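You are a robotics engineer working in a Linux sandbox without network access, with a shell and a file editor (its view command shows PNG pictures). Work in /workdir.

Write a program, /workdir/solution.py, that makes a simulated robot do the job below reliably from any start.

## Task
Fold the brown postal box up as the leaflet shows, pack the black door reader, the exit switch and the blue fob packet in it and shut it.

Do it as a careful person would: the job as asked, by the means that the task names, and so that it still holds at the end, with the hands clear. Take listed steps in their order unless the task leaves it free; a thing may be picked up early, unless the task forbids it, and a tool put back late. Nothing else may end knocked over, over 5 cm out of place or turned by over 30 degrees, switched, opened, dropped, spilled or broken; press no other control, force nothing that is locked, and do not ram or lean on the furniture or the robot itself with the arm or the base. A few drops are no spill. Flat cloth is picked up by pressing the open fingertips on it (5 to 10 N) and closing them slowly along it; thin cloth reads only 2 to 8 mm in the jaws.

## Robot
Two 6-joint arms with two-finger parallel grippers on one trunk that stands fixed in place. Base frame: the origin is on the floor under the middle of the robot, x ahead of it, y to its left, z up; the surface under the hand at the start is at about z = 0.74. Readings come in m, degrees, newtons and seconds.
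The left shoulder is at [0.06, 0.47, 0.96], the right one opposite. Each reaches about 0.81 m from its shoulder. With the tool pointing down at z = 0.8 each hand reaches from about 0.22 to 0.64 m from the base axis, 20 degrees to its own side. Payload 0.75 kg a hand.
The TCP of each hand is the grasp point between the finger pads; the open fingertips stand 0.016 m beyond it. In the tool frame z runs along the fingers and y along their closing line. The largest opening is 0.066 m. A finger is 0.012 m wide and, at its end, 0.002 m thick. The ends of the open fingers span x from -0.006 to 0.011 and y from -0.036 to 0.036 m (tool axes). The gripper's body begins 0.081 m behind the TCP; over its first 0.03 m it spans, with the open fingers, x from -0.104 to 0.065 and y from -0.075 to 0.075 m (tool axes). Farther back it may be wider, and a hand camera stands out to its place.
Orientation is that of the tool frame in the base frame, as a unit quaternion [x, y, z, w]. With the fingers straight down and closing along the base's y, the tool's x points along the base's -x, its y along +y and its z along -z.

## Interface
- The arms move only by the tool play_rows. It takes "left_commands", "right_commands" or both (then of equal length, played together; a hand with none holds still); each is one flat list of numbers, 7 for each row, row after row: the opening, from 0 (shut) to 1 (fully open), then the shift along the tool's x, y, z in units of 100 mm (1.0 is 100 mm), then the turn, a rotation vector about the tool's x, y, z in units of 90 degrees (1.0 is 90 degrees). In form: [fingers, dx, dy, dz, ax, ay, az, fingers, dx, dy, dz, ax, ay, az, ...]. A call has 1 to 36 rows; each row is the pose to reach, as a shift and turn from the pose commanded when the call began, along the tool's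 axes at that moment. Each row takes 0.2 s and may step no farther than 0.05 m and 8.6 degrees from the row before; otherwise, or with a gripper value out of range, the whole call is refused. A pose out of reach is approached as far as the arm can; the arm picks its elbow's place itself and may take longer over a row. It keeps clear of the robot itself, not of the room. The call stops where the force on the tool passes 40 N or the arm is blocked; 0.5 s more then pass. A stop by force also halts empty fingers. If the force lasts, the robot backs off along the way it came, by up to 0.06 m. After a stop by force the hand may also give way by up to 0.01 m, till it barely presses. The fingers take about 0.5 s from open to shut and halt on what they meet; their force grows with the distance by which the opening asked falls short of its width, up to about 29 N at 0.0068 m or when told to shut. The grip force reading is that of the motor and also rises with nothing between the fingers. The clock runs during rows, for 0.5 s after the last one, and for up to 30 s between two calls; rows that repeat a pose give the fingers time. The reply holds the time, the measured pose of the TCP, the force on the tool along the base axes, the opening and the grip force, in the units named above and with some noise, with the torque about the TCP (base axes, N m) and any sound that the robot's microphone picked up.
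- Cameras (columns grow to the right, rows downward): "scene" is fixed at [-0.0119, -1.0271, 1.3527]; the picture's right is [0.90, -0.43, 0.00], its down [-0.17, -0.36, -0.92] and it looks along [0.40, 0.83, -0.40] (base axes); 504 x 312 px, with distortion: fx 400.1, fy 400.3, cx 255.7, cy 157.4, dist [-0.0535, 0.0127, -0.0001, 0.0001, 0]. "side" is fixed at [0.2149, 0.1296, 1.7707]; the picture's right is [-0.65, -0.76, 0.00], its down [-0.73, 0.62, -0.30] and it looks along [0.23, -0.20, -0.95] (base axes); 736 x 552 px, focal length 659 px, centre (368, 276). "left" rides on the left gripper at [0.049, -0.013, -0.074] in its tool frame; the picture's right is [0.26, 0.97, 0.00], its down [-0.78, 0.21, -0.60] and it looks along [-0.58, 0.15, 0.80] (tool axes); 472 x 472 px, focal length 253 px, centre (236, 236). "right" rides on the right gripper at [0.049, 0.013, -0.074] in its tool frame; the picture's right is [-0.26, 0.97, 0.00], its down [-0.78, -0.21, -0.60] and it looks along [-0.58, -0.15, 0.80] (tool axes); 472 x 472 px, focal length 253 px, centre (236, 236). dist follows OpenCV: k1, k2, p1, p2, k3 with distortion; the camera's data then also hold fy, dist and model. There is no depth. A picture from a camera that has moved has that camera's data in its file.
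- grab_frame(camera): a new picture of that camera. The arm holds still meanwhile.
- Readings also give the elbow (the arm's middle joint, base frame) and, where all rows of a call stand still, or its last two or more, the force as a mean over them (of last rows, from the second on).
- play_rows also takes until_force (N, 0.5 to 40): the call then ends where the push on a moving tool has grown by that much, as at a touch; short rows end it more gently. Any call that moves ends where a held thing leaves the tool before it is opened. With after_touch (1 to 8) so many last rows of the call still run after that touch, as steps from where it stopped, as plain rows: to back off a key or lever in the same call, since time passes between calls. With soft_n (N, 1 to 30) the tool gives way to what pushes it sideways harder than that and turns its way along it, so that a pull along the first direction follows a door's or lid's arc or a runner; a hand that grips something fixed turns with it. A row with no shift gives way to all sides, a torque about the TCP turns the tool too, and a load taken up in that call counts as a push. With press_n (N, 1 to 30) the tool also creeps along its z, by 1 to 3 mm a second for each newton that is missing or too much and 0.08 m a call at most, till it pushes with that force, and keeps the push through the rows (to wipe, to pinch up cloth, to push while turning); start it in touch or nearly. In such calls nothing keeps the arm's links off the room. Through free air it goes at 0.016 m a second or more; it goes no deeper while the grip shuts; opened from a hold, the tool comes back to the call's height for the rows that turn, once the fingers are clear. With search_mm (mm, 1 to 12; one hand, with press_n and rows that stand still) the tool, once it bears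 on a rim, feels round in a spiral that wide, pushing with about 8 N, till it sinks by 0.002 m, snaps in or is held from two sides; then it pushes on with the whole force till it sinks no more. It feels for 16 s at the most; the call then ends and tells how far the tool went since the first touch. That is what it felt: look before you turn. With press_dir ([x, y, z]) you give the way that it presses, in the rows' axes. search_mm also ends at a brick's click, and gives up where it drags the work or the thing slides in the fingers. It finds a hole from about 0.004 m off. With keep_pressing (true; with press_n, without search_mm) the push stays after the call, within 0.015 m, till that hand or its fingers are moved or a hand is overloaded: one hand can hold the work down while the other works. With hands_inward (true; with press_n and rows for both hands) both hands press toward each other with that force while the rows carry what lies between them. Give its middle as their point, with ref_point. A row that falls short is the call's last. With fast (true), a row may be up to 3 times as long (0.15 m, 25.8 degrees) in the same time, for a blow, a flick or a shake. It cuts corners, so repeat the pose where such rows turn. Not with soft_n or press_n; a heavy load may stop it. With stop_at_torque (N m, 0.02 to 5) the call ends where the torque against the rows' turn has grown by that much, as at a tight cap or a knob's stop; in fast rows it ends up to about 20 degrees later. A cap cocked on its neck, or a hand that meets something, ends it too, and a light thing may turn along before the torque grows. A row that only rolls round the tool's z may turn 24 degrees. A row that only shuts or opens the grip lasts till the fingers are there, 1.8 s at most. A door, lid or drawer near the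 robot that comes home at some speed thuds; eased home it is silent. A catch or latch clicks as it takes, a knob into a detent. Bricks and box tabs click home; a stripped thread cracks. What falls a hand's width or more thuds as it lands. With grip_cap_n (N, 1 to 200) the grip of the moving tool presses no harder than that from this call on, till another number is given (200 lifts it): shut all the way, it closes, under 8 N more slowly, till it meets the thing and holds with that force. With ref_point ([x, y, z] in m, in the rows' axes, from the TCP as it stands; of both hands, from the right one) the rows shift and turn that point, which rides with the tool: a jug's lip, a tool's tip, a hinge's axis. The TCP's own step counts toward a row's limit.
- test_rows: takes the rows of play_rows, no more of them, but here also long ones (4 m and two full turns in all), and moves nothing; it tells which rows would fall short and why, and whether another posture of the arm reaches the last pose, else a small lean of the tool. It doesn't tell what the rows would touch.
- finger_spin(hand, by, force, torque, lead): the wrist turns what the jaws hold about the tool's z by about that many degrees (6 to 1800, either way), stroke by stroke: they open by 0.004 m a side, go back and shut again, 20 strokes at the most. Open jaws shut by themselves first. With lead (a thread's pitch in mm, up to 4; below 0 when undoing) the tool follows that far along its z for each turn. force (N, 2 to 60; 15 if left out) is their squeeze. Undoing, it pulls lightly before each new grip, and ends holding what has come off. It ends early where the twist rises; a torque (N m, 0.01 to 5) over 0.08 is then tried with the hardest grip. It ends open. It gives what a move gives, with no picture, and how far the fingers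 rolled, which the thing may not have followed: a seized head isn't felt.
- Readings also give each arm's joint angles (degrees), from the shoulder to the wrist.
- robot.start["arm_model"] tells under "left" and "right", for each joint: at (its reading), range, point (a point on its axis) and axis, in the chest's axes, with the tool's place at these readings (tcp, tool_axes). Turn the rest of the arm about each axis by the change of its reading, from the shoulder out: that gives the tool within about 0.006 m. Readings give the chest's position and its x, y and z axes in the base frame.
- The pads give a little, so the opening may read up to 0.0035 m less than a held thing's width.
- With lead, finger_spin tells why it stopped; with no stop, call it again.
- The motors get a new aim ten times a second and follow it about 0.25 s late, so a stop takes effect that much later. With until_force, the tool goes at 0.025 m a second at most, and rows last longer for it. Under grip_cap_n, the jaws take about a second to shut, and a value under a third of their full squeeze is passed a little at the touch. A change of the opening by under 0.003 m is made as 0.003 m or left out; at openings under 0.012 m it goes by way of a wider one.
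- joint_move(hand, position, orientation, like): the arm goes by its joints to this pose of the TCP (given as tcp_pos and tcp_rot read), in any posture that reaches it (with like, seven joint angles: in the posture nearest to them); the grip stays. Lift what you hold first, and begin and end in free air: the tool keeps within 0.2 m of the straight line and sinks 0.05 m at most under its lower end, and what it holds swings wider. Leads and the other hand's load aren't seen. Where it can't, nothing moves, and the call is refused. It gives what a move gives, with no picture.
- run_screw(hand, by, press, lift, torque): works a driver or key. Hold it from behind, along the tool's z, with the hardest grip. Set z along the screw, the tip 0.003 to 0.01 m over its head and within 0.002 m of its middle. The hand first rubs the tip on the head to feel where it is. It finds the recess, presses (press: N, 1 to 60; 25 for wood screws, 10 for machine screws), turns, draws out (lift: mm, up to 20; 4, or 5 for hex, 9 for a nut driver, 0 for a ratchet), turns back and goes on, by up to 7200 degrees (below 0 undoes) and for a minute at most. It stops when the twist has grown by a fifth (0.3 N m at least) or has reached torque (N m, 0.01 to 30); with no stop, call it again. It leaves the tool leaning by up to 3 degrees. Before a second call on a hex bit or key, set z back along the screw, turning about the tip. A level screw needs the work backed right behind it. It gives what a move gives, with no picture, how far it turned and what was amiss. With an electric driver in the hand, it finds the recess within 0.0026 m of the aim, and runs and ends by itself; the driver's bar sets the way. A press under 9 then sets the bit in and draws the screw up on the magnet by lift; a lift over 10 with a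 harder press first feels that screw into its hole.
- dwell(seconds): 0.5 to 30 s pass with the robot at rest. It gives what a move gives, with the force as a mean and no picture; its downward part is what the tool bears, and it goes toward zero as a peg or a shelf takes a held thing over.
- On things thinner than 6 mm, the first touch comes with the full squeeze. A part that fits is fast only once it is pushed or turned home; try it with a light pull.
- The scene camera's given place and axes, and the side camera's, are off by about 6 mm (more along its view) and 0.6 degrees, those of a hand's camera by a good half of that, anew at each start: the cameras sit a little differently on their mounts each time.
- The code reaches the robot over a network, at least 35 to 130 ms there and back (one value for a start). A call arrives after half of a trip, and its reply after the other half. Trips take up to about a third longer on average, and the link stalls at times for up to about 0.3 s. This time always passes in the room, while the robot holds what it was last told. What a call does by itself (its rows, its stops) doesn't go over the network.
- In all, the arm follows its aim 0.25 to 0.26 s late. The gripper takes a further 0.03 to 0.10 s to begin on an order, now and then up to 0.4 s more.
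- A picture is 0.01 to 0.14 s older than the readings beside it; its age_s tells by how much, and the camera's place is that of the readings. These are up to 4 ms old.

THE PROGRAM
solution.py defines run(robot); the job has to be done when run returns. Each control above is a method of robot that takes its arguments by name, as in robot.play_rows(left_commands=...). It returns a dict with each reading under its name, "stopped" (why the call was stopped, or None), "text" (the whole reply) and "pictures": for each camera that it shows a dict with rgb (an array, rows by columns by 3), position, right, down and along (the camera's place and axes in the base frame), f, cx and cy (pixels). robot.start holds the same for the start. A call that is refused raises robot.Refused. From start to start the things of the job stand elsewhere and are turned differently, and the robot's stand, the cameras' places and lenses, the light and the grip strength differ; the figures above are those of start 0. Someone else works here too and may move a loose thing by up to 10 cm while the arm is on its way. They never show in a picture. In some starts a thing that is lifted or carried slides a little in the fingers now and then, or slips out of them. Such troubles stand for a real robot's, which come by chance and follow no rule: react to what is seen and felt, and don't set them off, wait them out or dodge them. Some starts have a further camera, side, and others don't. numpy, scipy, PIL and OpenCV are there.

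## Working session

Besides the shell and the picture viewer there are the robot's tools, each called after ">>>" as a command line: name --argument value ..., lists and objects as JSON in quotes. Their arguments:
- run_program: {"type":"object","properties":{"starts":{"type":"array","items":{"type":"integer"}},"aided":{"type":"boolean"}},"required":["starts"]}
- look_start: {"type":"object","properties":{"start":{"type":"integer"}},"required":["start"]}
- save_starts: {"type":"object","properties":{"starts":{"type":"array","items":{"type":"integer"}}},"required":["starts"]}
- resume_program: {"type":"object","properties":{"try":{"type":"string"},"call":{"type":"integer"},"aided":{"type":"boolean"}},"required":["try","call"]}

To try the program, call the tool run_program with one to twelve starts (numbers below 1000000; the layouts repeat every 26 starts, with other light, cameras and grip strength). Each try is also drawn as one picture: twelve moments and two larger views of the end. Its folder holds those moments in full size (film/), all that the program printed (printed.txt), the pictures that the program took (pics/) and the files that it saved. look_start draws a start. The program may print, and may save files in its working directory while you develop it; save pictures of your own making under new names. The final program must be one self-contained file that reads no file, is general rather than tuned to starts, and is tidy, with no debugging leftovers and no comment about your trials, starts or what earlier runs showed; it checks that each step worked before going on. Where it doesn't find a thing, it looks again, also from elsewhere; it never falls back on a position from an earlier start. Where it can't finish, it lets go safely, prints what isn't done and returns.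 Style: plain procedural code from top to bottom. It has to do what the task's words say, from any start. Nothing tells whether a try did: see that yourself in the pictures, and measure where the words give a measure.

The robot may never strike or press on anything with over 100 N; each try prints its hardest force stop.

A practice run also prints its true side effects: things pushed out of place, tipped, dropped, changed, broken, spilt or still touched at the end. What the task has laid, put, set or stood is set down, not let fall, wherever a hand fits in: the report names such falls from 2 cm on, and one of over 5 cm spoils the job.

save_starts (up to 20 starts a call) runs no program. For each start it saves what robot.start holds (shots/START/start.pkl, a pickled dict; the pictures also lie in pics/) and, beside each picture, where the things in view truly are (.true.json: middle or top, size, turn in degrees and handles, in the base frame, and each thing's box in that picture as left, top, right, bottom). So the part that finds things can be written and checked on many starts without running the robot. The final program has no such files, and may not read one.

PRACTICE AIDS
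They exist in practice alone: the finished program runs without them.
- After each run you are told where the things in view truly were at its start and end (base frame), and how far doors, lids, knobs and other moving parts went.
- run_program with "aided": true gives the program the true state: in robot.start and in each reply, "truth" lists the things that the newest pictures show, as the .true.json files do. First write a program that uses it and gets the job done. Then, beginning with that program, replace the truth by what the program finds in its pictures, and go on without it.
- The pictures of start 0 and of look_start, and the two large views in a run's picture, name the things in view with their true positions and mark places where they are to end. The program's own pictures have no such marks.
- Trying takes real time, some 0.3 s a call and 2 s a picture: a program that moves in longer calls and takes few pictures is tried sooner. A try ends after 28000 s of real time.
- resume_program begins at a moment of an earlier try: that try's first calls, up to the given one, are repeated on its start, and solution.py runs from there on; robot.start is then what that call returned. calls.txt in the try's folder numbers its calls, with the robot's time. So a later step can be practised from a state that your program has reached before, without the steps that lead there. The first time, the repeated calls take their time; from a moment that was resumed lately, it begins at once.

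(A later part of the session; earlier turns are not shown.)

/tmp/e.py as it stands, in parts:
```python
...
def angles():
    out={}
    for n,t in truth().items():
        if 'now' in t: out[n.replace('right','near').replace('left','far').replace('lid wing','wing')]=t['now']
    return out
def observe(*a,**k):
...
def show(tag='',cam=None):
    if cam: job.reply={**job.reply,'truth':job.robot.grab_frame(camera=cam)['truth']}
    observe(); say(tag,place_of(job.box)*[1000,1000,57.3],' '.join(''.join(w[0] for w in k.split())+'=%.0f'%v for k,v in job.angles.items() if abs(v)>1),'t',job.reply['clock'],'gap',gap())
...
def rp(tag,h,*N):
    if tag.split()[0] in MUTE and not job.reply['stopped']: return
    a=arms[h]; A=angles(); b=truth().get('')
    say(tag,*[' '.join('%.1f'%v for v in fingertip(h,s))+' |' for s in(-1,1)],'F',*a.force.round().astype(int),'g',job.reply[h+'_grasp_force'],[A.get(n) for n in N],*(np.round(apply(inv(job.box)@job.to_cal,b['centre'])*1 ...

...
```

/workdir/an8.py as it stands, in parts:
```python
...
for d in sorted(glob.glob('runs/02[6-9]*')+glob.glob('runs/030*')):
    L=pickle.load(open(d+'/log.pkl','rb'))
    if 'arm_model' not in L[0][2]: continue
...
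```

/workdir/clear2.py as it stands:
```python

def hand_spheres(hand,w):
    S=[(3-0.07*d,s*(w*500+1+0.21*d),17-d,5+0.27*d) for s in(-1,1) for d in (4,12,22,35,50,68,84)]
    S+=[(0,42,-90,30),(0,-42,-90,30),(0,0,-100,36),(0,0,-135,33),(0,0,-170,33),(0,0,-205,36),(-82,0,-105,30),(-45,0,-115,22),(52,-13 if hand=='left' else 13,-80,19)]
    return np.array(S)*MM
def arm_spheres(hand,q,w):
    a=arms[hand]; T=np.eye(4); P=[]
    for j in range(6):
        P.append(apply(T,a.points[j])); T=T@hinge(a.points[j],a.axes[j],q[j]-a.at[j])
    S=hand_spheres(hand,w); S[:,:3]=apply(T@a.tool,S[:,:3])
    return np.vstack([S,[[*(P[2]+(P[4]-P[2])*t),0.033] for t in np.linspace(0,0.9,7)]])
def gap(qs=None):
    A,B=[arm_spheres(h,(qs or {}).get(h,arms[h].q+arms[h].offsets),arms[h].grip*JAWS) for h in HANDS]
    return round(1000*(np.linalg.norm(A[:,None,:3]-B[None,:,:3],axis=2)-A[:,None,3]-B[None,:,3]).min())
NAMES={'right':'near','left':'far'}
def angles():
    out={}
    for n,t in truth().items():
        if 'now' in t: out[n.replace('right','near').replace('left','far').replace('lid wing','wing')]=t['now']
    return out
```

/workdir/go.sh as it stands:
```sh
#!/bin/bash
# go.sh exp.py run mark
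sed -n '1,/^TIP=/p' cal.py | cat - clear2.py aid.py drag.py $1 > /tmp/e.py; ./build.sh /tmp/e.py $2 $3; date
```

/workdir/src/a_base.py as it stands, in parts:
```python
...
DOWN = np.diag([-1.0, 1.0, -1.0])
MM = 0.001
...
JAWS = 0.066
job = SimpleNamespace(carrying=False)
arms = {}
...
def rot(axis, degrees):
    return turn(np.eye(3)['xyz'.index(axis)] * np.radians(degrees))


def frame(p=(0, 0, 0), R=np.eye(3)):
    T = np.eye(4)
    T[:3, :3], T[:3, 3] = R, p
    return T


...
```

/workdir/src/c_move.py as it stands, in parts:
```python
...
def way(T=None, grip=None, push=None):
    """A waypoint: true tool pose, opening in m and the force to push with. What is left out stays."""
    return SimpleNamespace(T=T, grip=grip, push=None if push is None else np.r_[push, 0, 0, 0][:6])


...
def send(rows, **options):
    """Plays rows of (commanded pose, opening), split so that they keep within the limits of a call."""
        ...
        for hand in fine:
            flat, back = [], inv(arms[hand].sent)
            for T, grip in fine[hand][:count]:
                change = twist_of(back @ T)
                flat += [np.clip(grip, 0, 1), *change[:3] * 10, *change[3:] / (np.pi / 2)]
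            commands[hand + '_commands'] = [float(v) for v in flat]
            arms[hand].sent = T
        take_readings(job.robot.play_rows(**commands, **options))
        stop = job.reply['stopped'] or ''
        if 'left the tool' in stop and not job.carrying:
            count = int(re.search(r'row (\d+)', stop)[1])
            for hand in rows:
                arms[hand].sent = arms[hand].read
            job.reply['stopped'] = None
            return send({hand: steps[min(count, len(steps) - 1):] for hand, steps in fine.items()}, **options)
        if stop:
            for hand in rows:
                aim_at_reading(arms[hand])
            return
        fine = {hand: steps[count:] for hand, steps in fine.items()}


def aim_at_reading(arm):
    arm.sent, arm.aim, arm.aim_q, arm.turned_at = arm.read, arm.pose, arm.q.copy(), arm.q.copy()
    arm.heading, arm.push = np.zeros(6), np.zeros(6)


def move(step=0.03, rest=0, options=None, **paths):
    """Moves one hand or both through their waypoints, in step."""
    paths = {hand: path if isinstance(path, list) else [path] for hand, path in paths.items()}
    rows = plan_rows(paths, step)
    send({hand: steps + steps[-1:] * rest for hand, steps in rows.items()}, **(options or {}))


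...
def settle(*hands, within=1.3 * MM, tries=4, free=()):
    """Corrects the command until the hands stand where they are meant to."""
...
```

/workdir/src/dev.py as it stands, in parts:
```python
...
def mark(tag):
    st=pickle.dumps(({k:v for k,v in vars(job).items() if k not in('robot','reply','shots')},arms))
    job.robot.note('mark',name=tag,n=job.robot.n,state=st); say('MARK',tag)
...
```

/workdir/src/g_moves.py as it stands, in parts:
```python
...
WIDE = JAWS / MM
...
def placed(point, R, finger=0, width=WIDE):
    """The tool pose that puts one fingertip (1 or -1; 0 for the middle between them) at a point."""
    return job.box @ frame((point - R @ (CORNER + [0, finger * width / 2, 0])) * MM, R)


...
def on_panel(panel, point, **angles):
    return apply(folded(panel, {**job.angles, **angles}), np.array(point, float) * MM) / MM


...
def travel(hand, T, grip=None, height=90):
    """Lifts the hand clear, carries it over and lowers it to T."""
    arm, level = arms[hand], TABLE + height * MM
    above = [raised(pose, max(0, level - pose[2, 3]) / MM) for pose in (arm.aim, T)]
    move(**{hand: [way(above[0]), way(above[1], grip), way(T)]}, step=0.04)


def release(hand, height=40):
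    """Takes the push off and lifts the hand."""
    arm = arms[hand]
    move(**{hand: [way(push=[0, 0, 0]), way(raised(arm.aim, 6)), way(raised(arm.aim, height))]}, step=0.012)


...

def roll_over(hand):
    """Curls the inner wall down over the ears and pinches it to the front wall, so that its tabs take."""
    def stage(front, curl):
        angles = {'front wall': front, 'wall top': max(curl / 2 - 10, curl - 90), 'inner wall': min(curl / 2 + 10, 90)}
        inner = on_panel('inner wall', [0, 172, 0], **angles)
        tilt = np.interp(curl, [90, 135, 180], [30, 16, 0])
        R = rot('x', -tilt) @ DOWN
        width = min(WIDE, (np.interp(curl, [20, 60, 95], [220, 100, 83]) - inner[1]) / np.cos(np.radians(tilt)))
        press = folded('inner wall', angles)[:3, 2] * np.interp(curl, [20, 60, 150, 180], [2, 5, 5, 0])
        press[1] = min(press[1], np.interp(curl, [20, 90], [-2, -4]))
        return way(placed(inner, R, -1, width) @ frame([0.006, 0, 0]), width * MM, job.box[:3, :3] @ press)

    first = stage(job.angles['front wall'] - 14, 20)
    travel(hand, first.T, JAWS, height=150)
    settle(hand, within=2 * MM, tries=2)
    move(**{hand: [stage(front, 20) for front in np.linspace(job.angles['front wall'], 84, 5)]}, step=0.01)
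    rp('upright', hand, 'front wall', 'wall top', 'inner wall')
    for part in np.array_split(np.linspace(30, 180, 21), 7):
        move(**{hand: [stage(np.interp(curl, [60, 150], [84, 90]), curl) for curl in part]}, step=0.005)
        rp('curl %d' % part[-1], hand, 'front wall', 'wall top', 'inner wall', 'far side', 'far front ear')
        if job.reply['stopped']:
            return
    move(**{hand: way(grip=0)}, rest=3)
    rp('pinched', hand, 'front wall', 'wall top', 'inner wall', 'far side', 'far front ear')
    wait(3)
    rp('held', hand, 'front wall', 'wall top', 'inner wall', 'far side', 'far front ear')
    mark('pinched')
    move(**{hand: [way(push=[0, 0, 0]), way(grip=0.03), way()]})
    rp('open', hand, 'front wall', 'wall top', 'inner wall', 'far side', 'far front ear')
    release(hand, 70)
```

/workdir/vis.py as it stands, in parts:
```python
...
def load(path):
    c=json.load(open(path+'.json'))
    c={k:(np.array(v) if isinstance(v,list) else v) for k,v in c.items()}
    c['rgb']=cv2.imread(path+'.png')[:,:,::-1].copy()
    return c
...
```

>>> run_program --starts '[22,0]' --aided true

```text
start 22: the program ran to its end; ended at 342 s after 164 calls; force stops 0; side effects: none; picture: runs/042_start22/film.png
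truly, at the start (base frame, m): brown postal box middle [0.45, 0.15, 0.741], turned -180.0 degrees; black door reader middle [0.512, -0.274, 0.757], turned -86.0 degrees; brown postal box inside top [0.45, 0.148, 0.743], turned -180.0 degrees; exit switch middle [0.427, -0.279, 0.757], turned -86.0 degrees; blue fob packet middle [0.344, -0.284, 0.756], turned -86.0 degrees; brown postal box lid flap middle [0.45, -0.153, 0.741], turned to 0.0 degrees (shut 90.0, open 0.0); order board middle [0.422, -0.279, 0.744], turned -86.0 degrees; brown postal box right back ear middle [0.335, 0.044, 0.741], turned to 0.0 degrees (shut 90.0, open 0.0); brown postal box right side middle [0.334, 0.15, 0.741], turned to 0.0 degrees (shut 90.0, open 0.0); brown postal box back wall middle [0.45, 0.044, 0.741], turned to -0.0 degrees (shut 90.0, open 0.0); brown postal box lid middle [0.45, -0.057, 0.741], turned to 0.0 degrees (shut 90.0, open 0.0); brown postal box right lid wing middle [0.345, -0.06, 0.741], turned to 0.0 degrees (shut 90.0, open 0.0); brown postal box right front ear middle [0.334, 0.257, 0.741], turned to -0.0 degrees (shut 90.0, open 0.0); brown postal box left lid wing middle [0.555, -0.06, 0.741], turned to 0.0 degrees (shut 90.0, open 0.0); brown postal box front wall middle [0.45, 0.255, 0.741], turned to -0.0 degrees (shut 90.0, open 0.0); brown postal box left back ear middle [0.565, 0.044, 0.741], turned to 0.0 degrees (shut 90.0, open 0.0)
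truly, at the end (base frame, m): brown postal box middle [0.299, 0.243, 0.742], turned -136.0 degrees; black door reader middle [0.512, -0.274, 0.757], turned -86.0 degrees; brown postal box inside top [0.3, 0.241, 0.743], turned -136.0 degrees; exit switch middle [0.427, -0.279, 0.757], turned -86.0 degrees; blue fob packet middle [0.344, -0.284, 0.756], turned -86.0 degrees; brown postal box right lid wing middle [0.367, 0.018, 0.742], turned to 0.0 degrees (shut 90.0, open 0.0); brown postal box inner wall middle [0.189, 0.359, 0.742], turned to 0.1 degrees (shut 90.0, open 0.0); brown postal box left front ear middle [0.293, 0.346, 0.77], turned to 88.8 degrees (shut 90.0, open 0.0); brown postal box wall top middle [0.207, 0.339, 0.742], turned to 0.2 degrees (shut 90.0, open 0.0); brown postal box lid flap middle [0.508, 0.024, 0.742], turned to 0.1 degrees (shut 90.0, open 0.0); brown postal box front wall middle [0.226, 0.319, 0.741], turned to 0.0 degrees (shut 90.0, open 0.0); brown postal box lid middle [0.442, 0.093, 0.741], turned to 0.0 degrees (shut 90.0, open 0.0); brown postal box right back ear middle [0.314, 0.125, 0.765], turned to 50.3 degrees (shut 90.0, open 0.0); brown postal box left side middle [0.369, 0.309, 0.765], turned to 79.6 degrees (shut 90.0, open 0.0); order board middle [0.422, -0.279, 0.744], turned -86.0 degrees; brown postal box right front ear middle [0.199, 0.258, 0.765], turned to 86.4 degrees (shut 90.0, open 0.0)
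truly, parts that move: brown postal box lid flap turns from 90 (shut) to 0 (open) degrees: 0 at the start, 0 to 0.1 on the way, 0.1 at the end; brown postal box right back ear turns from 90 (shut) to 0 (open) degrees: 0 at the start, -70.8 to 108.8 on the way, 50.3 at the end; brown postal box right side turns from 90 (shut) to 0 (open) degrees: 0 at the start, 0 to 158.4 on the way, 91 at the end; brown postal box back wall turns from 90 (shut) to 0 (open) degrees: -0 at the start, -0.4 to 1.4 on the way, -0 at the end; brown postal box lid turns from 90 (shut) to 0 (open) degrees: 0 at the start, -0.1 to 0.1 on the way, 0 at the end; brown postal box right lid wing turns from 90 (shut) to 0 (open) degrees: 0 at the start, 0 to 0 on the way, 0 at the end; brown postal box right front ear turns from 90 (shut) to 0 (open) degrees: -0 at the start, -70.8 to 147.6 on the way, 86.4 at the end; brown postal box left lid wing turns from 90 (shut) to 0 (open) degrees: 0 at the start, 0 to 0 on the way, 0 at the end
EXC

start 0: the program ran to its end; ended at 427 s after 202 calls; force stops 0; side effects: kitbox is still touched; picture: runs/042_start0/film.png
truly, at the start (base frame, m): brown postal box middle [0.5, 0.2, 0.741], turned -180.0 degrees; black door reader middle [0.563, -0.262, 0.757], turned -89.0 degrees; brown postal box inside top [0.5, 0.198, 0.743], turned -180.0 degrees; exit switch middle [0.478, -0.264, 0.757], turned -89.0 degrees; blue fob packet middle [0.395, -0.266, 0.756], turned -89.0 degrees; brown postal box right back ear middle [0.385, 0.094, 0.741], turned to 0.0 degrees (shut 90.0, open 0.0); brown postal box right side middle [0.384, 0.2, 0.741], turned to 0.0 degrees (shut 90.0, open 0.0); brown postal box right lid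 wing middle [0.395, -0.01, 0.741], turned to 0.0 degrees (shut 90.0, open 0.0); brown postal box right front ear middle [0.384, 0.307, 0.741], turned to -0.0 degrees (shut 90.0, open 0.0); brown postal box back wall middle [0.5, 0.094, 0.741], turned to -0.0 degrees (shut 90.0, open 0.0); order board middle [0.473, -0.264, 0.744], turned -89.0 degrees; brown postal box lid middle [0.5, -0.007, 0.741], turned to 0.0 degrees (shut 90.0, open 0.0); brown postal box front wall middle [0.5, 0.305, 0.741], turned to -0.0 degrees (shut 90.0, open 0.0); brown postal box lid flap middle [0.5, -0.103, 0.741], turned to 0.0 degrees (shut 90.0, open 0.0); brown postal box wall top middle [0.5, 0.333, 0.741], turned to -0.0 degrees (shut 90.0, open 0.0); brown postal box inner wall middle [0.5, 0.36, 0.741], turned to 0.0 degrees (shut 90.0, open 0.0)
truly, at the end (base frame, m): brown postal box middle [0.386, 0.235, 0.741], turned 180.0 degrees; black door reader middle [0.563, -0.262, 0.757], turned -89.0 degrees; brown postal box inside top [0.386, 0.233, 0.743], turned 180.0 degrees; exit switch middle [0.478, -0.264, 0.757], turned -89.0 degrees; blue fob packet middle [0.395, -0.266, 0.756], turned -89.0 degrees; brown postal box back wall middle [0.386, 0.129, 0.742], turned to 0.0 degrees (shut 90.0, open 0.0); brown postal box inner wall middle [0.387, 0.325, 0.8], turned to 33.9 degrees (shut 90.0, open 0.0); brown postal box left back ear middle [0.45, 0.153, 0.765], turned to 84.5 degrees (shut 90.0, open 0.0); brown postal box right back ear middle [0.321, 0.154, 0.765], turned to 83.0 degrees (shut 90.0, open 0.0); brown postal box wall top middle [0.387, 0.345, 0.783], turned to 57.0 degrees (shut 90.0, open 0.0); brown postal box front wall middle [0.387, 0.331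, 0.76], turned to 51.6 degrees (shut 90.0, open 0.0); brown postal box right front ear middle [0.325, 0.315, 0.765], turned to 87.4 degrees (shut 90.0, open 0.0); brown postal box left front ear middle [0.449, 0.313, 0.765], turned to 89.2 degrees (shut 90.0, open 0.0); brown postal box left side middle [0.478, 0.234, 0.766], turned to 90.0 degrees (shut 90.0, open 0.0); brown postal box right side middle [0.295, 0.235, 0.766], turned to 90.0 degrees (shut 90.0, open 0.0); brown postal box lid middle [0.385, 0.028, 0.742], turned to -0.0 degrees (shut 90.0, open 0.0)
truly, parts that move: brown postal box right back ear turns from 90 (shut) to 0 (open) degrees: 0 at the start, -71.6 to 144.5 on the way, 83 at the end; brown postal box right side turns from 90 (shut) to 0 (open) degrees: 0 at the start, 0 to 158.6 on the way, 90 at the end; brown postal box right lid wing turns from 90 (shut) to 0 (open) degrees: 0 at the start, 0 to 0.1 on the way, 0.1 at the end; brown postal box right front ear turns from 90 (shut) to 0 (open) degrees: -0 at the start, -71.6 to 147.1 on the way, 87.4 at the end; brown postal box back wall turns from 90 (shut) to 0 (open) degrees: -0 at the start, -0.3 to 1.8 on the way, 0 at the end; brown postal box lid turns from 90 (shut) to 0 (open) degrees: 0 at the start, 0 to 0.3 on the way, -0 at the end; brown postal box front wall turns from 90 (shut) to 0 (open) degrees: -0 at the start, -0.3 to 90.6 on the way, 51.6 at the end; brown postal box lid flap turns from 90 (shut) to 0 (open) degrees: 0 at the start, 0 to 0.6 on the way, 0.6 at the end
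```

```bash
cd /workdir; for d in $(ls -d runs/* | tail -2); do echo $d; cat $d/out.txt; done
```

```text
runs/042_start0
[12] left 52 [-1.8 -1.4 -0.2] 123 0.59 [ 0.  -0.1 -0.  -0.2 -0.2 -1.8] [-1.6 -1.7 -0.5] [ 0.9 -0.1 -1.8] miss [2.4 3.  3.3]
[24] right 51 [2.4 0.1 7.1] 121 0.58 [-0.1 -0.1 -0.2  1.2 -0.3  1.3] [2.1 0.3 7.4] [1.6 1.1 0.4] miss [-1.5  1.8  4.1]
[26] cal [501.6 201.1   0. ]  t 44.5 gap 504
[32] dragged [412.6 219.8  -0.4]  t 58.2 gap 116
[37] dragged [397.3 224.8   0.1]  t 64.3 gap 117
[37] MARK moved
[54] far side [390.8 224.   -0.3] fs=15 t 97.3 gap 117
[68] near side [397.2 223.9  -0.1] ns=15 fs=15 t 126.5 gap 123
[75] pinned [397.3 223.8  -0.1] ns=15 fs=15 t 138.3 gap 131
[75] MARK pinned
[87] held -7.4 33.9 13.7 | 58.6 33.7 14.1 | F 7 -1 12 g 0.4 [159.3] -3 0 1 ('gap', 12) 
[89]  [394.4 224.9   0.9] ns=15 fs=94 ffe=-40 fbe=-40 t 166.1 gap 68
[100] held -52.3 35.3 16.1 | 13.7 36.7 15.4 | F -3 0 10 g 0.0 [158.6] 3 -1 1 ('gap', 9) 
[102]  [397.3 224.6   0. ] ns=94 fs=94 nfe=-40 ffe=-40 nbe=-40 fbe=-40 t 191.2 gap 61
[102] MARK sides
[109] pinned [397.5 225.1   0. ] ns=94 fs=94 nfe=-40 ffe=-40 nbe=-40 fbe=-40 t 204.2 gap 278
[109] MARK lidpin
[117] held 78.1 37.6 22.6 | 73.3 39.3 22.5 | F -4 4 3 g 3.2 [152.9, 84.2] 1 0 1  
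[120]  [398.7 225.4  -0.1] ns=94 fs=88 nfe=-40 ffe=90 nbe=-40 fbe=-40 t 236.6 gap 235
[128] held -82.5 49.0 22.1 | -78.2 50.6 22.0 | F 1 -1 -1 g 1.9 [147.1, 90.2] -11 -7 2  
[130]  [389.5 216.7  -4.8] ns=91 fs=88 nfe=85 ffe=90 nbe=-40 fbe=-40 t 267.3 gap 231
[138] held -78.1 -49.5 22.6 | -82.3 -48.0 22.7 | F 2 -2 -1 g 2.1 [144.5, 90.1] -16 15 2  
[140]  [377.1 234.5   4.3] ns=90 fs=88 nfe=85 ffe=90 nbe=83 fbe=-40 t 298.4 gap 80
[147] held 74.2 -37.1 21.9 | 79.2 -35.4 21.9 | F -2 1 0 g 2.8 [144.3, 87.2] 12 11 5  
[150]  [378.6 244.6   0.6] ns=90 fs=87 nfe=85 ffe=90 nbe=83 fbe=85 t 329.5 gap 92
[150] MARK ears
[168] inner wall [384.4 237.    0.6] ns=90 fs=89 nfe=85 ffe=86 nbe=83 fbe=85 iw=19 t 363.8 gap 209
[176] pinned [384.5 237.3   0.6] ns=90 fs=89 nfe=85 ffe=86 nbe=83 fbe=84 iw=19 t 371.9 gap 53
[176] MARK basepin
[185]  [385.1 235.9   0.5] ns=89 fs=89 nfe=87 ffe=89 nbe=83 fbe=84 fw=46 wt=1 iw=20 t 394.9 gap 103
[185] MARK front
[189] upright -7.1 76.3 75.2 | -6.8 132.8 42.5 | F 0 2 -2 g 0.1 [89.6, 2.7, 21.4, 88.8, 89.6] 0 0 2  
[190] top 30 -6.9 65.4 63.3 | -6.8 105.4 40.1 | F -1 5 8 g 0.1 [90.6, 23.1, 41.1, 88.8, 90.4] 0 -1 1  
[191] top 60 -6.9 60.2 49.9 | -7.0 83.4 36.5 | F 0 0 7 g 2.1 [90.5, 60.3, 45.0, 88.8, 90.4] 0 -1 1  
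[192] top 88 -7.4 61.1 39.0 | -7.4 82.8 26.8 | F 0 1 8 g 3.1 [90.5, 90.1, 42.3, 89.3, 90.0] 0 -1 1  
[193] top 88 -9.0 61.5 35.5 | -9.0 83.2 23.3 | F 2 0 6 g 3.0 [90.0, 96.7, 41.8, 90.0, 89.6] 0 -1 1  
[195] curl 45 -12.1 54.9 27.9 | -12.1 83.5 15.5 | F -2 2 0 g 2.9 [88.1, 96.7, 41.7, 90.0, 89.6] 0 -1 1  
[196] curl 75 -9.1 53.9 21.5 | -8.9 83.0 15.4 | F -3 3 2 g 3.5 [88.4, 97.3, 47.6, 90.0, 89.5] 1 -1 1  
[197] curl 110 -7.7 61.7 18.5 | -7.5 82.2 17.7 | F -4 4 6 g 17.9 [88.7, 96.7, 62.3, 90.0, 89.5] 2 -2 1  
[198] curl 100 -7.3 61.8 18.1 | -7.1 82.3 17.9 | F -7 3 8 g 28.7 [88.7, 96.4, 62.8, 90.0, 89.5] 2 -2 1  
[199] pinched -7.1 62.0 18.2 | -6.8 82.2 18.0 | F -6 3 8 g 28.3 [88.7, 95.7, 63.7, 90.0, 89.5] 2 -2 1  
[200] open -7.0 56.6 15.9 | -6.6 87.2 15.8 | F -2 0 3 g 1.0 [88.5, 95.6, 58.5, 90.0, 89.5] 3 -2 1  
[202]  [387.7 235.9  -0.4] ns=90 fs=90 nfe=87 ffe=89 nbe=83 fbe=84 fw=52 wt=57 iw=34 t 427.2 gap 59
[202] MARK rolled
runs/042_start22
[12] left 52 [ 0.1 -0.9 -0. ] 124 0.54 [ 0.3 -0.2  0.2 -0.3 -2.1  1.7] [-0.6 -0.8  0.4] [ 5.6 -0.6 -3.4] miss [3.7 0.5 1.4]
[24] right 49 [ 0.9 -0.6  1.9] 130 0.59 [ 0.5  0.1  0.1 -1.4 -2.7 -0.9] [ 1.2 -0.1  2.1] [7.1 0.  2.7] miss [-0.9  1.9  1.9]
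[26] cal [457.1 150.    0.2]  t 43.7 gap 504
[32] dragged [398.5 199.5   2.2]  t 56.6 gap 118
[37] dragged [379.6 208.5   0.6]  t 63.0 gap 118
[42] dragged [387.2 199.7   1.9]  t 68.8 gap 125
[42] MARK moved
[59] far side [380.4 197.7   1.7] fs=15 t 99.4 gap 118
[75] near side [391.3 196.8   1.3] ns=15 fs=15 t 128.3 gap 114
[80] pinned [392.3 199.5   1.2] ns=15 fs=15 t 137.8 gap 151
[80] MARK pinned
[91] held -10.2 34.9 13.3 | 55.8 33.9 13.8 | F 6 0 14 g 1.6 [159.7] -4 2 1 ('gap', 10) 
[93]  [387.6 201.5   3. ] ns=15 fs=94 ffe=-41 fbe=-41 t 164.1 gap 67
[105] held -53.6 35.4 15.9 | 12.4 36.2 15.5 | F -3 -1 11 g 1.4 [158.4] 3 -1 1 ('gap', 10) 
[107]  [391.2 200.6   1.9] ns=94 fs=94 nfe=-40 ffe=-41 nbe=-40 fbe=-41 t 189.1 gap 61
[107] MARK sides
[113] pinned [391.  200.6   2. ] ns=94 fs=94 nfe=-40 ffe=-41 nbe=-40 fbe=-41 t 200.2 gap 301
[113] MARK lidpin
[120] held 77.7 37.9 21.4 | 72.7 39.6 21.4 | F -3 3 3 g 5.0 [151.5, 84.5] 2 0 2  
[123]  [390.8 201.5   2.4] ns=94 fs=89 nfe=-40 ffe=89 nbe=-40 fbe=-41 t 230.9 gap 236
[131] held -82.6 49.9 21.9 | -78.5 51.4 21.9 | F 1 -2 -2 g 2.4 [147.6, 88.8] -9 -8 2  
[133]  [384.3 193.   -2.8] ns=90 fs=89 nfe=87 ffe=89 nbe=-40 fbe=-41 t 261.0 gap 231
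[141] held -77.8 -49.3 23.9 | -82.0 -47.8 23.9 | F 3 -1 -1 g 0.4 [108.8, 88.5] -84 47 2  
[143]  [304.3 239.9  44.7] ns=90 fs=89 nfe=86 ffe=89 nbe=50 fbe=-40 t 291.8 gap 81
[151] held 92.8 -24.7 45.2 | 98.1 -25.3 45.0 | F 0 -1 0 g 0.1 [-14.4, 79.6] 2 0 2  
[153]  [305.9 242.7  43.8] ns=91 fs=80 nfe=86 ffe=89 nbe=50 fbe=-14 t 322.5 gap 199
[153] MARK ears
[164] Traceback (most recent call last):
  File "solution.py", line 749, in run
    main(L)
    ~~~~^^^
  File "solution.py", line 876, in main
    bend('left','inner wall',(0,183),0,0,50,top=45)
    ~~~~^^^^^^^^^^^^^^^^^^^^^^^^^^^^^^^^^^^^^^^^^^^
  File "solution.py", line 822, in bend
    prise(h,panel,edge,heading(az,lean),length,**k); show(panel,h)
    ~~~~~^^^^^^^^^^^^^^^^^^^^^^^^^^^^^^^^^^^^^^^^^^
  File "solution.py", line 621, in prise
    move(**{hand: [stage(angle) for angle in angles]}, step=0.006)
                   ~~~~~^^^^^^^
  File "solution.py", line 613, in stage
    tilt, width = np.arctan2(rise, run) + 3 / span, np.hypot(run, rise)
                                          ~~^~~~~~
ZeroDivisionError: float division by zero
```

```bash
cd /workdir
cat > tr.py <<'E'
import pickle,sys,glob
d=sys.argv[1]; a,b=int(sys.argv[2]),int(sys.argv[3]); names=sys.argv[4:]
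d=glob.glob(f'runs/{d}*')[0]
L=pickle.load(open(d+'/log.pkl','rb'))
n=int(open(d+'/solution.py').read().split('\nN0 = ')[1].split()[0]) if '\nN0 = ' in open(d+'/solution.py').read() else 0
for k,arg,r in L[1:]:
    if k=='note': continue
    n+=1
    if a<=n<=b:
        T={''.join(w[0] for w in t['name'].replace('brown postal box','').replace('right','near').replace('left','far').replace('lid wing','wing').split()):t for t in r.get('truth',[])}
        print(n,k[:4],[T.get(x,{}).get('now') for x in names],T.get('',{}).get('centre'),T.get('',{}).get('yaw'),'L',r.get('left_wrist_force',''),r.get('left_grip_width',''),'R',r.get('right_wrist_force',''),(r.get('stopped') or '')[:60])
E
python3 tr.py 042_start22 113 143 ns nfe nbe fs ffe; python3 tr.py 042_start0 131 150 ns nbe fs fbe
```

```text
113 grab [None, -39.6, -39.6, None, None] [0.384, 0.2, 0.742] -178.0 L   R  
114 play [None, None, -39.6, 94.2, -40.9] [0.384, 0.2, 0.742] -178.0 L [-2.4, 0.6, 0.0] 0.0365 R [-3.9, -3.7, 12.1] 
115 play [None, None, -39.6, 94.2, -40.9] [0.384, 0.2, 0.742] -178.0 L [-0.1, -0.7, 0.6] 0.0297 R [-2.6, -3.0, 11.7] 
116 play [None, None, -39.6, 94.2, -40.6] [0.384, 0.2, 0.742] -178.0 L [0.4, -1.6, 1.1] 0.0051 R [-3.3, -4.4, 11.1] 
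117 play [None, -39.6, None, 93.9, 22.5] [0.384, 0.2, 0.742] -178.0 L [2.9, -0.6, -1.2] 0.0053 R [-3.3, -2.9, 11.1] 
118 play [None, -39.6, None, 91.5, 88.2] [0.384, 0.201, 0.742] -178.0 L [-1.3, 1.7, 1.9] 0.0053 R [-3.1, -3.1, 10.7] 
119 play [None, None, None, 84.5, 151.4] [0.385, 0.201, 0.742] -178.0 L [-4.5, 3.4, 2.1] 0.0051 R [-2.7, -2.2, 9.4] 
120 dwel [None, None, None, 84.5, 151.5] [0.386, 0.201, 0.742] -178.0 L [-2.9, 3.4, 3.2] 0.0053 R [-2.9, -2.5, 9.6] 
121 play [None, None, None, 88.6, 141.3] [0.386, 0.201, 0.742] -178.0 L [2.1, 0.2, -0.5] 0.004 R [-0.8, -1.5, 4.2] 
122 play [None, -39.5, None, 88.6, 89.0] [0.384, 0.201, 0.742] -178.0 L [0.0, 0.1, -1.9] 0.022 R [0.7, -1.0, -0.2] 
123 grab [None, -39.5, None, 88.6, 89.0] [0.384, 0.201, 0.742] -178.0 L   R  
124 play [94.2, -39.5, None, None, 89.0] [0.384, 0.201, 0.742] -178.0 L [1.8, -1.1, -0.8] 0.0279 R [0.3, -0.4, 0.3] 
125 play [94.2, -39.5, None, None, 89.0] [0.384, 0.201, 0.742] -178.0 L [0.7, 0.5, 1.4] 0.0308 R [0.2, 0.4, -0.3] 
126 play [94.2, -39.5, None, None, 89.0] [0.384, 0.201, 0.742] -178.0 L [-1.4, 0.5, -0.3] 0.0308 R [0.3, 0.5, -0.5] 
127 play [94.2, -39.5, None, None, 89.0] [0.384, 0.201, 0.742] -178.0 L [0.7, 0.3, 1.2] 0.0037 R [-0.5, 0.2, -0.3] 
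128 play [91.1, 20.0, None, None, 89.0] [0.386, 0.199, 0.742] -179.0 L [-3.3, 1.5, 0.4] 0.0042 R [1.1, 0.2, 0.5] 
129 play [90.5, 83.9, None, None, 89.0] [0.384, 0.196, 0.742] -178.0 L [0.2, 0.7, 0.4] 0.0046 R [0.1, 0.1, -0.3] 
130 play [88.9, 147.5, -39.6, None, 89.0] [0.375, 0.193, 0.742] 178.0 L [2.5, -1.2, -2.0] 0.0044 R [0.4, 0.5, -0.7] 
131 dwel [88.8, 147.6, -39.6, None, 89.0] [0.375, 0.193, 0.742] 178.0 L [1.2, -2.0, -2.1] 0.0044 R [-0.3, -0.6, 0.0] 
132 play [90.4, 86.7, None, None, 89.0] [0.377, 0.193, 0.742] 177.0 L [-0.6, -0.4, -0.6] 0.0218 R [-1.2, -0.9, -0.6] 
133 grab [90.4, 86.7, None, None, 89.0] [0.377, 0.193, 0.742] 177.0 L   R  
134 play [90.4, 86.7, -39.6, 88.6, None] [0.377, 0.193, 0.742] 177.0 L [-1.5, 2.4, 0.4] 0.0277 R [-0.7, -0.9, 0.0] 
135 play [90.4, 86.7, -39.6, 88.6, None] [0.377, 0.193, 0.742] 177.0 L [0.5, 0.3, 0.9] 0.0308 R [-0.8, 0.1, -0.9] 
136 play [90.4, 86.7, -39.6, 88.6, None] [0.377, 0.193, 0.742] 177.0 L [1.4, -2.7, -1.1] 0.0308 R [-0.3, -1.2, -0.9] 
137 play [90.4, 86.7, -39.6, 88.6, None] [0.377, 0.193, 0.742] 177.0 L [-1.2, 0.6, 0.2] 0.0055 R [0.1, 0.5, -0.2] 
138 play [91.0, 86.6, 12.7, 88.6, None] [0.375, 0.2, 0.742] -177.0 L [-1.5, 1.3, -0.5] 0.0046 R [-0.7, 0.0, 0.5] 
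139 play [90.2, 86.4, 57.5, 88.6, None] [0.343, 0.233, 0.742] -158.0 L [3.0, -2.5, 0.0] 0.0051 R [-0.1, 0.3, 0.2] 
140 play [88.5, 86.4, 107.8, 88.6, 88.8] [0.296, 0.244, 0.742] -136.0 L [2.5, -2.2, -1.4] 0.0046 R [0.7, -0.4, 0.1] 
141 dwel [88.5, 86.4, 108.8, 88.6, 88.8] [0.296, 0.244, 0.742] -136.0 L [2.7, -1.2, -1.2] 0.0044 R [0.2, -0.6, -0.6] 
142 play [90.0, 86.4, 50.1, 88.6, None] [0.298, 0.24, 0.742] -136.0 L [0.0, 0.2, -1.7] 0.0224 R [-0.1, 0.7, -0.1] 
143 grab [90.0, 86.4, 50.1, 88.6, None] [0.298, 0.24, 0.742] -136.0 L   R  
131 play [90.8, -40.2, 87.5, -40.4] [0.388, 0.215, 0.742] 175.0 L [-2.0, 2.6, 0.7] 0.0279 R [0.2, -0.1, 0.4] 
132 play [90.8, -40.2, 87.5, -40.4] [0.388, 0.215, 0.742] 175.0 L [0.2, -0.4, 0.5] 0.031 R [0.0, 0.0, 0.2] 
133 play [90.8, -40.2, 87.5, -40.4] [0.388, 0.215, 0.742] 175.0 L [2.4, -1.5, -1.4] 0.031 R [-0.9, 0.0, 0.0] 
134 play [90.8, -39.9, 87.5, -40.4] [0.388, 0.215, 0.742] 175.0 L [0.5, 0.0, 0.6] 0.004 R [0.4, -0.1, -0.4] 
135 play [90.8, 19.1, 87.5, -40.4] [0.392, 0.218, 0.742] 176.0 L [-2.4, 2.3, 0.1] 0.0044 R [0.0, -0.3, 0.7] 
136 play [90.9, 80.4, 87.5, -40.4] [0.386, 0.228, 0.742] 179.0 L [1.9, -3.1, -0.2] 0.0046 R [0.4, 0.4, 0.0] 
137 play [90.2, 143.6, 87.5, None] [0.373, 0.231, 0.742] -176.0 L [1.8, -2.6, 1.1] 0.0046 R [-0.3, 0.1, -0.3] 
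138 dwel [90.1, 144.5, 87.5, None] [0.373, 0.232, 0.742] -176.0 L [1.5, -1.9, -1.4] 0.0044 R [0.8, 0.8, 0.6] 
139 play [90.3, 83.1, 87.5, -40.4] [0.376, 0.233, 0.742] -176.0 L [-0.5, 0.2, -1.9] 0.022 R [0.5, 0.3, 0.1] 
140 grab [90.3, 83.1, 87.5, -40.4] [0.376, 0.233, 0.742] -176.0 L   R  
141 play [90.3, 83.1, 87.5, -40.4] [0.376, 0.233, 0.742] -176.0 L [-3.8, 2.5, 0.1] 0.0282 R [-0.3, 0.3, 0.1] 
142 play [90.3, 83.1, 87.5, -40.4] [0.376, 0.233, 0.742] -176.0 L [-0.2, 0.4, 1.2] 0.031 R [0.4, 0.0, 0.0] 
143 play [90.3, 83.1, 87.5, -37.2] [0.376, 0.233, 0.742] -176.0 L [0.3, 0.9, 0.5] 0.0042 R [-0.1, 0.6, 0.1] 
144 play [90.3, 83.1, 87.9, 26.0] [0.373, 0.233, 0.742] -175.0 L [4.0, -2.2, -1.6] 0.0042 R [-0.2, -0.1, 0.5] 
145 play [90.3, 83.1, 88.8, 84.5] [0.371, 0.238, 0.742] -175.0 L [3.0, -2.5, 0.1] 0.0048 R [0.7, 0.0, 0.0] 
146 play [90.3, 83.1, 87.2, 144.3] [0.386, 0.245, 0.745] 179.0 L [-2.8, 2.1, 0.2] 0.0053 R [-0.1, -0.6, 0.7] 
147 dwel [90.3, 83.1, 87.2, 144.3] [0.387, 0.245, 0.745] 179.0 L [-2.1, 0.8, 0.1] 0.0053 R [0.2, -0.2, 0.7] 
148 play [90.3, 83.1, 87.7, 108.9] [0.381, 0.246, 0.742] -180.0 L [0.9, 0.8, -1.5] 0.0046 R [0.0, 0.0, 0.5] 
149 play [90.3, 83.1, 87.2, 84.6] [0.377, 0.243, 0.742] -179.0 L [-0.1, 0.6, -1.6] 0.0222 R [-1.0, -1.3, -0.3] 
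150 grab [90.3, 83.1, 87.2, 84.6] [0.377, 0.243, 0.742] -179.0 L   R  
```

```bash
cd /workdir; python3 - <<'E'
import pickle
L=[x for x in pickle.load(open('runs/042_start22/log.pkl','rb')) if x[0]!='note']
for i in (120,121,122):
    k,a,r=L[i]; print(i,k,[(x,len(v)//7) for x,v in a.items() if 'comm' in x],r['stopped'],r['right_tcp_pos']); print(r['text'][:420]); print()
E
```

```text
120 dwell [] None [0.3787, -0.0685, 0.7602]
clock: 224.8
left_tcp_pos: [0.4611, 0.2535, 0.7778]
left_tcp_rot: [-0.581, 0.814, 0.019, 0.002]
left_wrist_force: [-2.9, 3.4, 3.2]
left_mean force: [-3.55, 3.53, 2.62]
left_moment: [0.13, 0.07, -0.16]
left_grip_width: 0.0053
left_grasp_force: 5.0
left_joint angles: [28.8, 36.9, 0.0, 91.6, -1.3, 53.5, 100.6]
left_elbow: [0.26, 0.36, 1.1639]
right_tcp_pos: [0.3787, -0.0685, 0.7602]
right_tcp_rot: [-0.479, 0.842, 0.143,

121 play_rows [('left_commands', 22)] None [0.3788, -0.0684, 0.7602]
clock: 226.8
left_tcp_pos: [0.4546, 0.2569, 0.7767]
left_tcp_rot: [-0.462, 0.887, 0.015, 0.001]
left_wrist_force: [2.1, 0.2, -0.5]
left_moment: [0.0, 0.03, -0.03]
left_grip_width: 0.004
left_grasp_force: 1.0
left_joint angles: [28.8, 35.6, 0.0, 94.4, -1.3, 51.3, 84.6]
left_elbow: [0.2549, 0.3619, 1.1692]
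right_tcp_pos: [0.3788, -0.0684, 0.7602]
right_tcp_rot: [-0.481, 0.841, 0.142, 0.203]
right_wrist_force: [-0.8, -1

122 play_rows [('left_commands', 17)] None [0.3791, -0.0683, 0.7604]
clock: 230.9
left_tcp_pos: [0.4361, 0.2892, 0.8165]
left_tcp_rot: [-0.016, 1.0, 0.016, -0.006]
left_wrist_force: [0.0, 0.1, -1.9]
left_moment: [0.01, -0.04, 0.03]
left_grip_width: 0.022
left_grasp_force: 0.1
left_joint angles: [26.3, 26.5, 0.0, 101.8, -1.7, 53.3, 29.1]
left_elbow: [0.2281, 0.3869, 1.202]
right_tcp_pos: [0.3791, -0.0683, 0.7604]
right_tcp_rot: [-0.482, 0.84, 0.142, 0.205]
right_wrist_force: [0.7, -1.0
```

```bash
cd /workdir
python3 - <<'E'
s=open('src/c_move.py').read()
a=s.index("        stop = job.reply['stopped'] or ''"); b=s.index("        fine = {hand: steps[count:]")
s=s[:a]+"""        stop = job.reply['stopped'] or ''
        if 'left the tool' in stop and not job.carrying:
            left = {hand: steps[min(int(re.search(r'row (\\d+)', stop)[1]), len(steps) - 1):] for hand, steps in fine.items()}
            count = len(next(iter(left.values())))
            rows = {hand: left.get(hand, [(arm.sent, arm.grip)] * count) for hand, arm in arms.items()}
            for arm in arms.values():
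                arm.sent = arm.read
            return send(rows, **options)
        if stop:
            for arm in arms.values():
                aim_at_reading(arm)
            return
"""+s[b:]
open('src/c_move.py','w').write(s)
s=open('src/g_moves.py').read()
a=s.index("def roll_over")
s=s[:a]+'''def roll_over(hand):
    """Curls the inner wall down over the ears and pinches it to the front wall, so that its tabs take."""
    N = ('front wall', 'wall top', 'inner wall', 'far side', 'far front ear')

    def stage(y, z, outer, tilt, push):
        R, width = rot('x', -tilt) @ DOWN, min(WIDE, (outer - y) / np.cos(np.radians(tilt)))
        return way(placed(np.array([0, y, z]), R, -1, width) @ frame([0.006, 0, 0]), width * MM,
                   job.box[:3, :3] @ np.r_[0, push])

    def behind(front):
        tip = on_panel('inner wall', [0, 155, 0], **{'front wall': front})
        return stage(tip[1], tip[2], 200, 30, [-2, 0])

    travel(hand, behind(job.angles['front wall'] - 16).T, JAWS, height=140)
    settle(hand, within=2 * MM, tries=2)
    path = [behind(front) for front in np.linspace(job.angles['front wall'], 88, 5)]
    move(**{hand: path + [stage(66, 63, 105, 30, [-5, -5]), stage(60, 51, 84, 30, [-2, -8])]}, step=0.006)
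    rp('bent', hand, *N)
    move(**{hand: stage(60, PRESET, 83.5, 30, [-2, -7])}, step=0.004)
    rp('creased', hand, *N)
    move(**{hand: [stage(52, 35, 83.5, 20, [-2, -3]), stage(47, 22, 83.5, 8, [-2, -2]), stage(47, 4, 83.5, 0, [0, -1])]}, step=0.005)
    rp('down', hand, *N)
    for y in (55, 62, 68, 73):
        move(**{hand: stage(y, 4, 83, 0, [0, -1])}, step=0.004)
        rp('close', hand, *N)
    move(**{hand: way(grip=0)}, rest=3)
    rp('pinched', hand, *N)
    mark('pinched')
    move(**{hand: [way(push=[0, 0, 0]), way(grip=0.02), way()]})
    rp('open', hand, *N)
    release(hand, 70)
'''
open('src/g_moves.py','w').write(s)
E
cat > e30.py <<'E'
PRESET=44
def main(robot):
    observe(); roll_over('left'); show('','left'); mark('rolled')
E
./go.sh e30.py runs/042_start0 front
```

```text
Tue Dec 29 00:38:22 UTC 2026resume call 185
```

>>> resume_program --try "042_start0" --call 185 --aided true

```text
start 0: the program ran to its end; ended at 420 s after 15 calls; force stops 0; side effects: kitbox is still touched; picture: runs/043_start0/film.png
truly, at the start (base frame, m): brown postal box middle [0.5, 0.2, 0.741], turned -180.0 degrees; black door reader middle [0.563, -0.262, 0.757], turned -89.0 degrees; brown postal box inside top [0.5, 0.198, 0.743], turned -180.0 degrees; exit switch middle [0.478, -0.264, 0.757], turned -89.0 degrees; blue fob packet middle [0.395, -0.266, 0.756], turned -89.0 degrees; brown postal box right back ear middle [0.385, 0.094, 0.741], turned to 0.0 degrees (shut 90.0, open 0.0); brown postal box right side middle [0.384, 0.2, 0.741], turned to 0.0 degrees (shut 90.0, open 0.0); brown postal box right lid wing middle [0.395, -0.01, 0.741], turned to 0.0 degrees (shut 90.0, open 0.0); brown postal box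 right front ear middle [0.384, 0.307, 0.741], turned to -0.0 degrees (shut 90.0, open 0.0); brown postal box back wall middle [0.5, 0.094, 0.741], turned to -0.0 degrees (shut 90.0, open 0.0); order board middle [0.473, -0.264, 0.744], turned -89.0 degrees; brown postal box lid middle [0.5, -0.007, 0.741], turned to 0.0 degrees (shut 90.0, open 0.0); brown postal box front wall middle [0.5, 0.305, 0.741], turned to -0.0 degrees (shut 90.0, open 0.0); brown postal box lid flap middle [0.5, -0.103, 0.741], turned to 0.0 degrees (shut 90.0, open 0.0); brown postal box wall top middle [0.5, 0.333, 0.741], turned to -0.0 degrees (shut 90.0, open 0.0); brown postal box inner wall middle [0.5, 0.36, 0.741], turned to 0.0 degrees (shut 90.0, open 0.0)
truly, at the end (base frame, m): brown postal box middle [0.385, 0.233, 0.741], turned -180.0 degrees; black door reader middle [0.563, -0.262, 0.757], turned -89.0 degrees; brown postal box inside top [0.385, 0.232, 0.743], turned -180.0 degrees; exit switch middle [0.478, -0.264, 0.757], turned -89.0 degrees; blue fob packet middle [0.395, -0.266, 0.756], turned -89.0 degrees; brown postal box wall top middle [0.385, 0.312, 0.79], turned to 76.6 degrees (shut 90.0, open 0.0); brown postal box back wall middle [0.386, 0.127, 0.741], turned to 0.0 degrees (shut 90.0, open 0.0); brown postal box inner wall middle [0.385, 0.308, 0.767], turned to 102.3 degrees (shut 90.0, open 0.0); brown postal box front wall middle [0.385, 0.315, 0.766], turned to 89.6 degrees (shut 90.0, open 0.0); brown postal box left back ear middle [0.45, 0.153, 0.765], turned to 84.4 degrees (shut 90.0, open 0.0); brown postal box right back ear middle [0.321, 0.151, 0.765], turned to 83.0 degrees (shut 90.0, open 0.0); brown postal box left front ear middle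 [0.447, 0.312, 0.766], turned to 89.6 degrees (shut 90.0, open 0.0); brown postal box right front ear middle [0.323, 0.311, 0.766], turned to 89.6 degrees (shut 90.0, open 0.0); brown postal box right side middle [0.294, 0.233, 0.766], turned to 90.0 degrees (shut 90.0, open 0.0); brown postal box left side middle [0.477, 0.234, 0.766], turned to 90.0 degrees (shut 90.0, open 0.0); brown postal box lid middle [0.386, 0.027, 0.742], turned to -0.0 degrees (shut 90.0, open 0.0)
truly, parts that move: brown postal box right back ear turns from 90 (shut) to 0 (open) degrees: 0 at the start, -71.6 to 144.5 on the way, 83 at the end; brown postal box right side turns from 90 (shut) to 0 (open) degrees: 0 at the start, 0 to 158.6 on the way, 90 at the end; brown postal box right lid wing turns from 90 (shut) to 0 (open) degrees: 0 at the start, 0 to 0.1 on the way, 0.1 at the end; brown postal box right front ear turns from 90 (shut) to 0 (open) degrees: -0 at the start, -71.6 to 147.1 on the way, 89.6 at the end; brown postal box back wall turns from 90 (shut) to 0 (open) degrees: -0 at the start, -0.3 to 1.8 on the way, 0 at the end; brown postal box lid turns from 90 (shut) to 0 (open) degrees: 0 at the start, 0 to 0.3 on the way, -0 at the end; brown postal box front wall turns from 90 (shut) to 0 (open) degrees: -0 at the start, -0.3 to 90.6 on the way, 89.6 at the end; brown postal box lid flap turns from 90 (shut) to 0 (open) degrees: 0 at the start, 0 to 0.6 on the way, 0.6 at the end
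```

```bash
cd /workdir; d=$(ls -d runs/* | tail -1); cat $d/out.txt
```

```text
[189] bent -7.0 59.5 49.8 | -7.0 84.0 35.8 | F -1 3 8 g 0.5 [90.6, 65.5, 39.0, 88.8, 91.3] 0 -1 1  
[190] creased -7.1 57.8 42.4 | -6.9 81.6 28.7 | F -2 2 7 g 2.3 [90.5, 85.7, 33.8, 89.1, 90.0] 0 -2 1  
[191] down -5.0 45.8 5.6 | -4.8 82.1 5.6 | F -2 1 3 g 2.9 [90.3, 97.4, 46.6, 90.0, 89.8] 0 -2 1  
[192] close -5.0 53.4 4.4 | -4.9 82.0 4.7 | F 2 -2 -1 g 3.6 [90.1, 97.3, 57.9, 90.0, 89.7] 0 -2 1  
[193] close -4.4 58.7 4.4 | -4.3 82.5 4.5 | F 1 -3 0 g 10.6 [88.7, 91.0, 70.3, 90.0, 89.5] 1 -2 1  
[194] close -4.0 63.9 4.5 | -3.9 82.2 4.5 | F 1 -1 -1 g 13.1 [88.8, 78.2, 89.9, 90.0, 89.5] 1 -2 1  
[196] close -3.4 73.5 4.6 | -3.4 82.3 4.6 | F 0 -1 -1 g 9.8 [90.0, 70.7, 109.4, 90.0, 89.6] 1 -2 2  
[197] pinched -2.9 73.7 4.5 | -2.8 81.8 4.5 | F 0 -1 0 g 28.9 [89.8, 75.5, 104.9, 90.0, 89.6] 1 -2 2  
[197] MARK pinched
[198] open -2.8 67.6 4.6 | -2.7 87.8 4.6 | F 0 -1 0 g 0.1 [89.6, 76.2, 102.7, 90.0, 89.6] 1 -2 1  
[200]  [386.8 234.7   0.3] ns=90 fs=90 nfe=90 ffe=90 nbe=83 fbe=84 fw=90 wt=77 iw=102 t 419.8 gap 58
[200] MARK rolled
```

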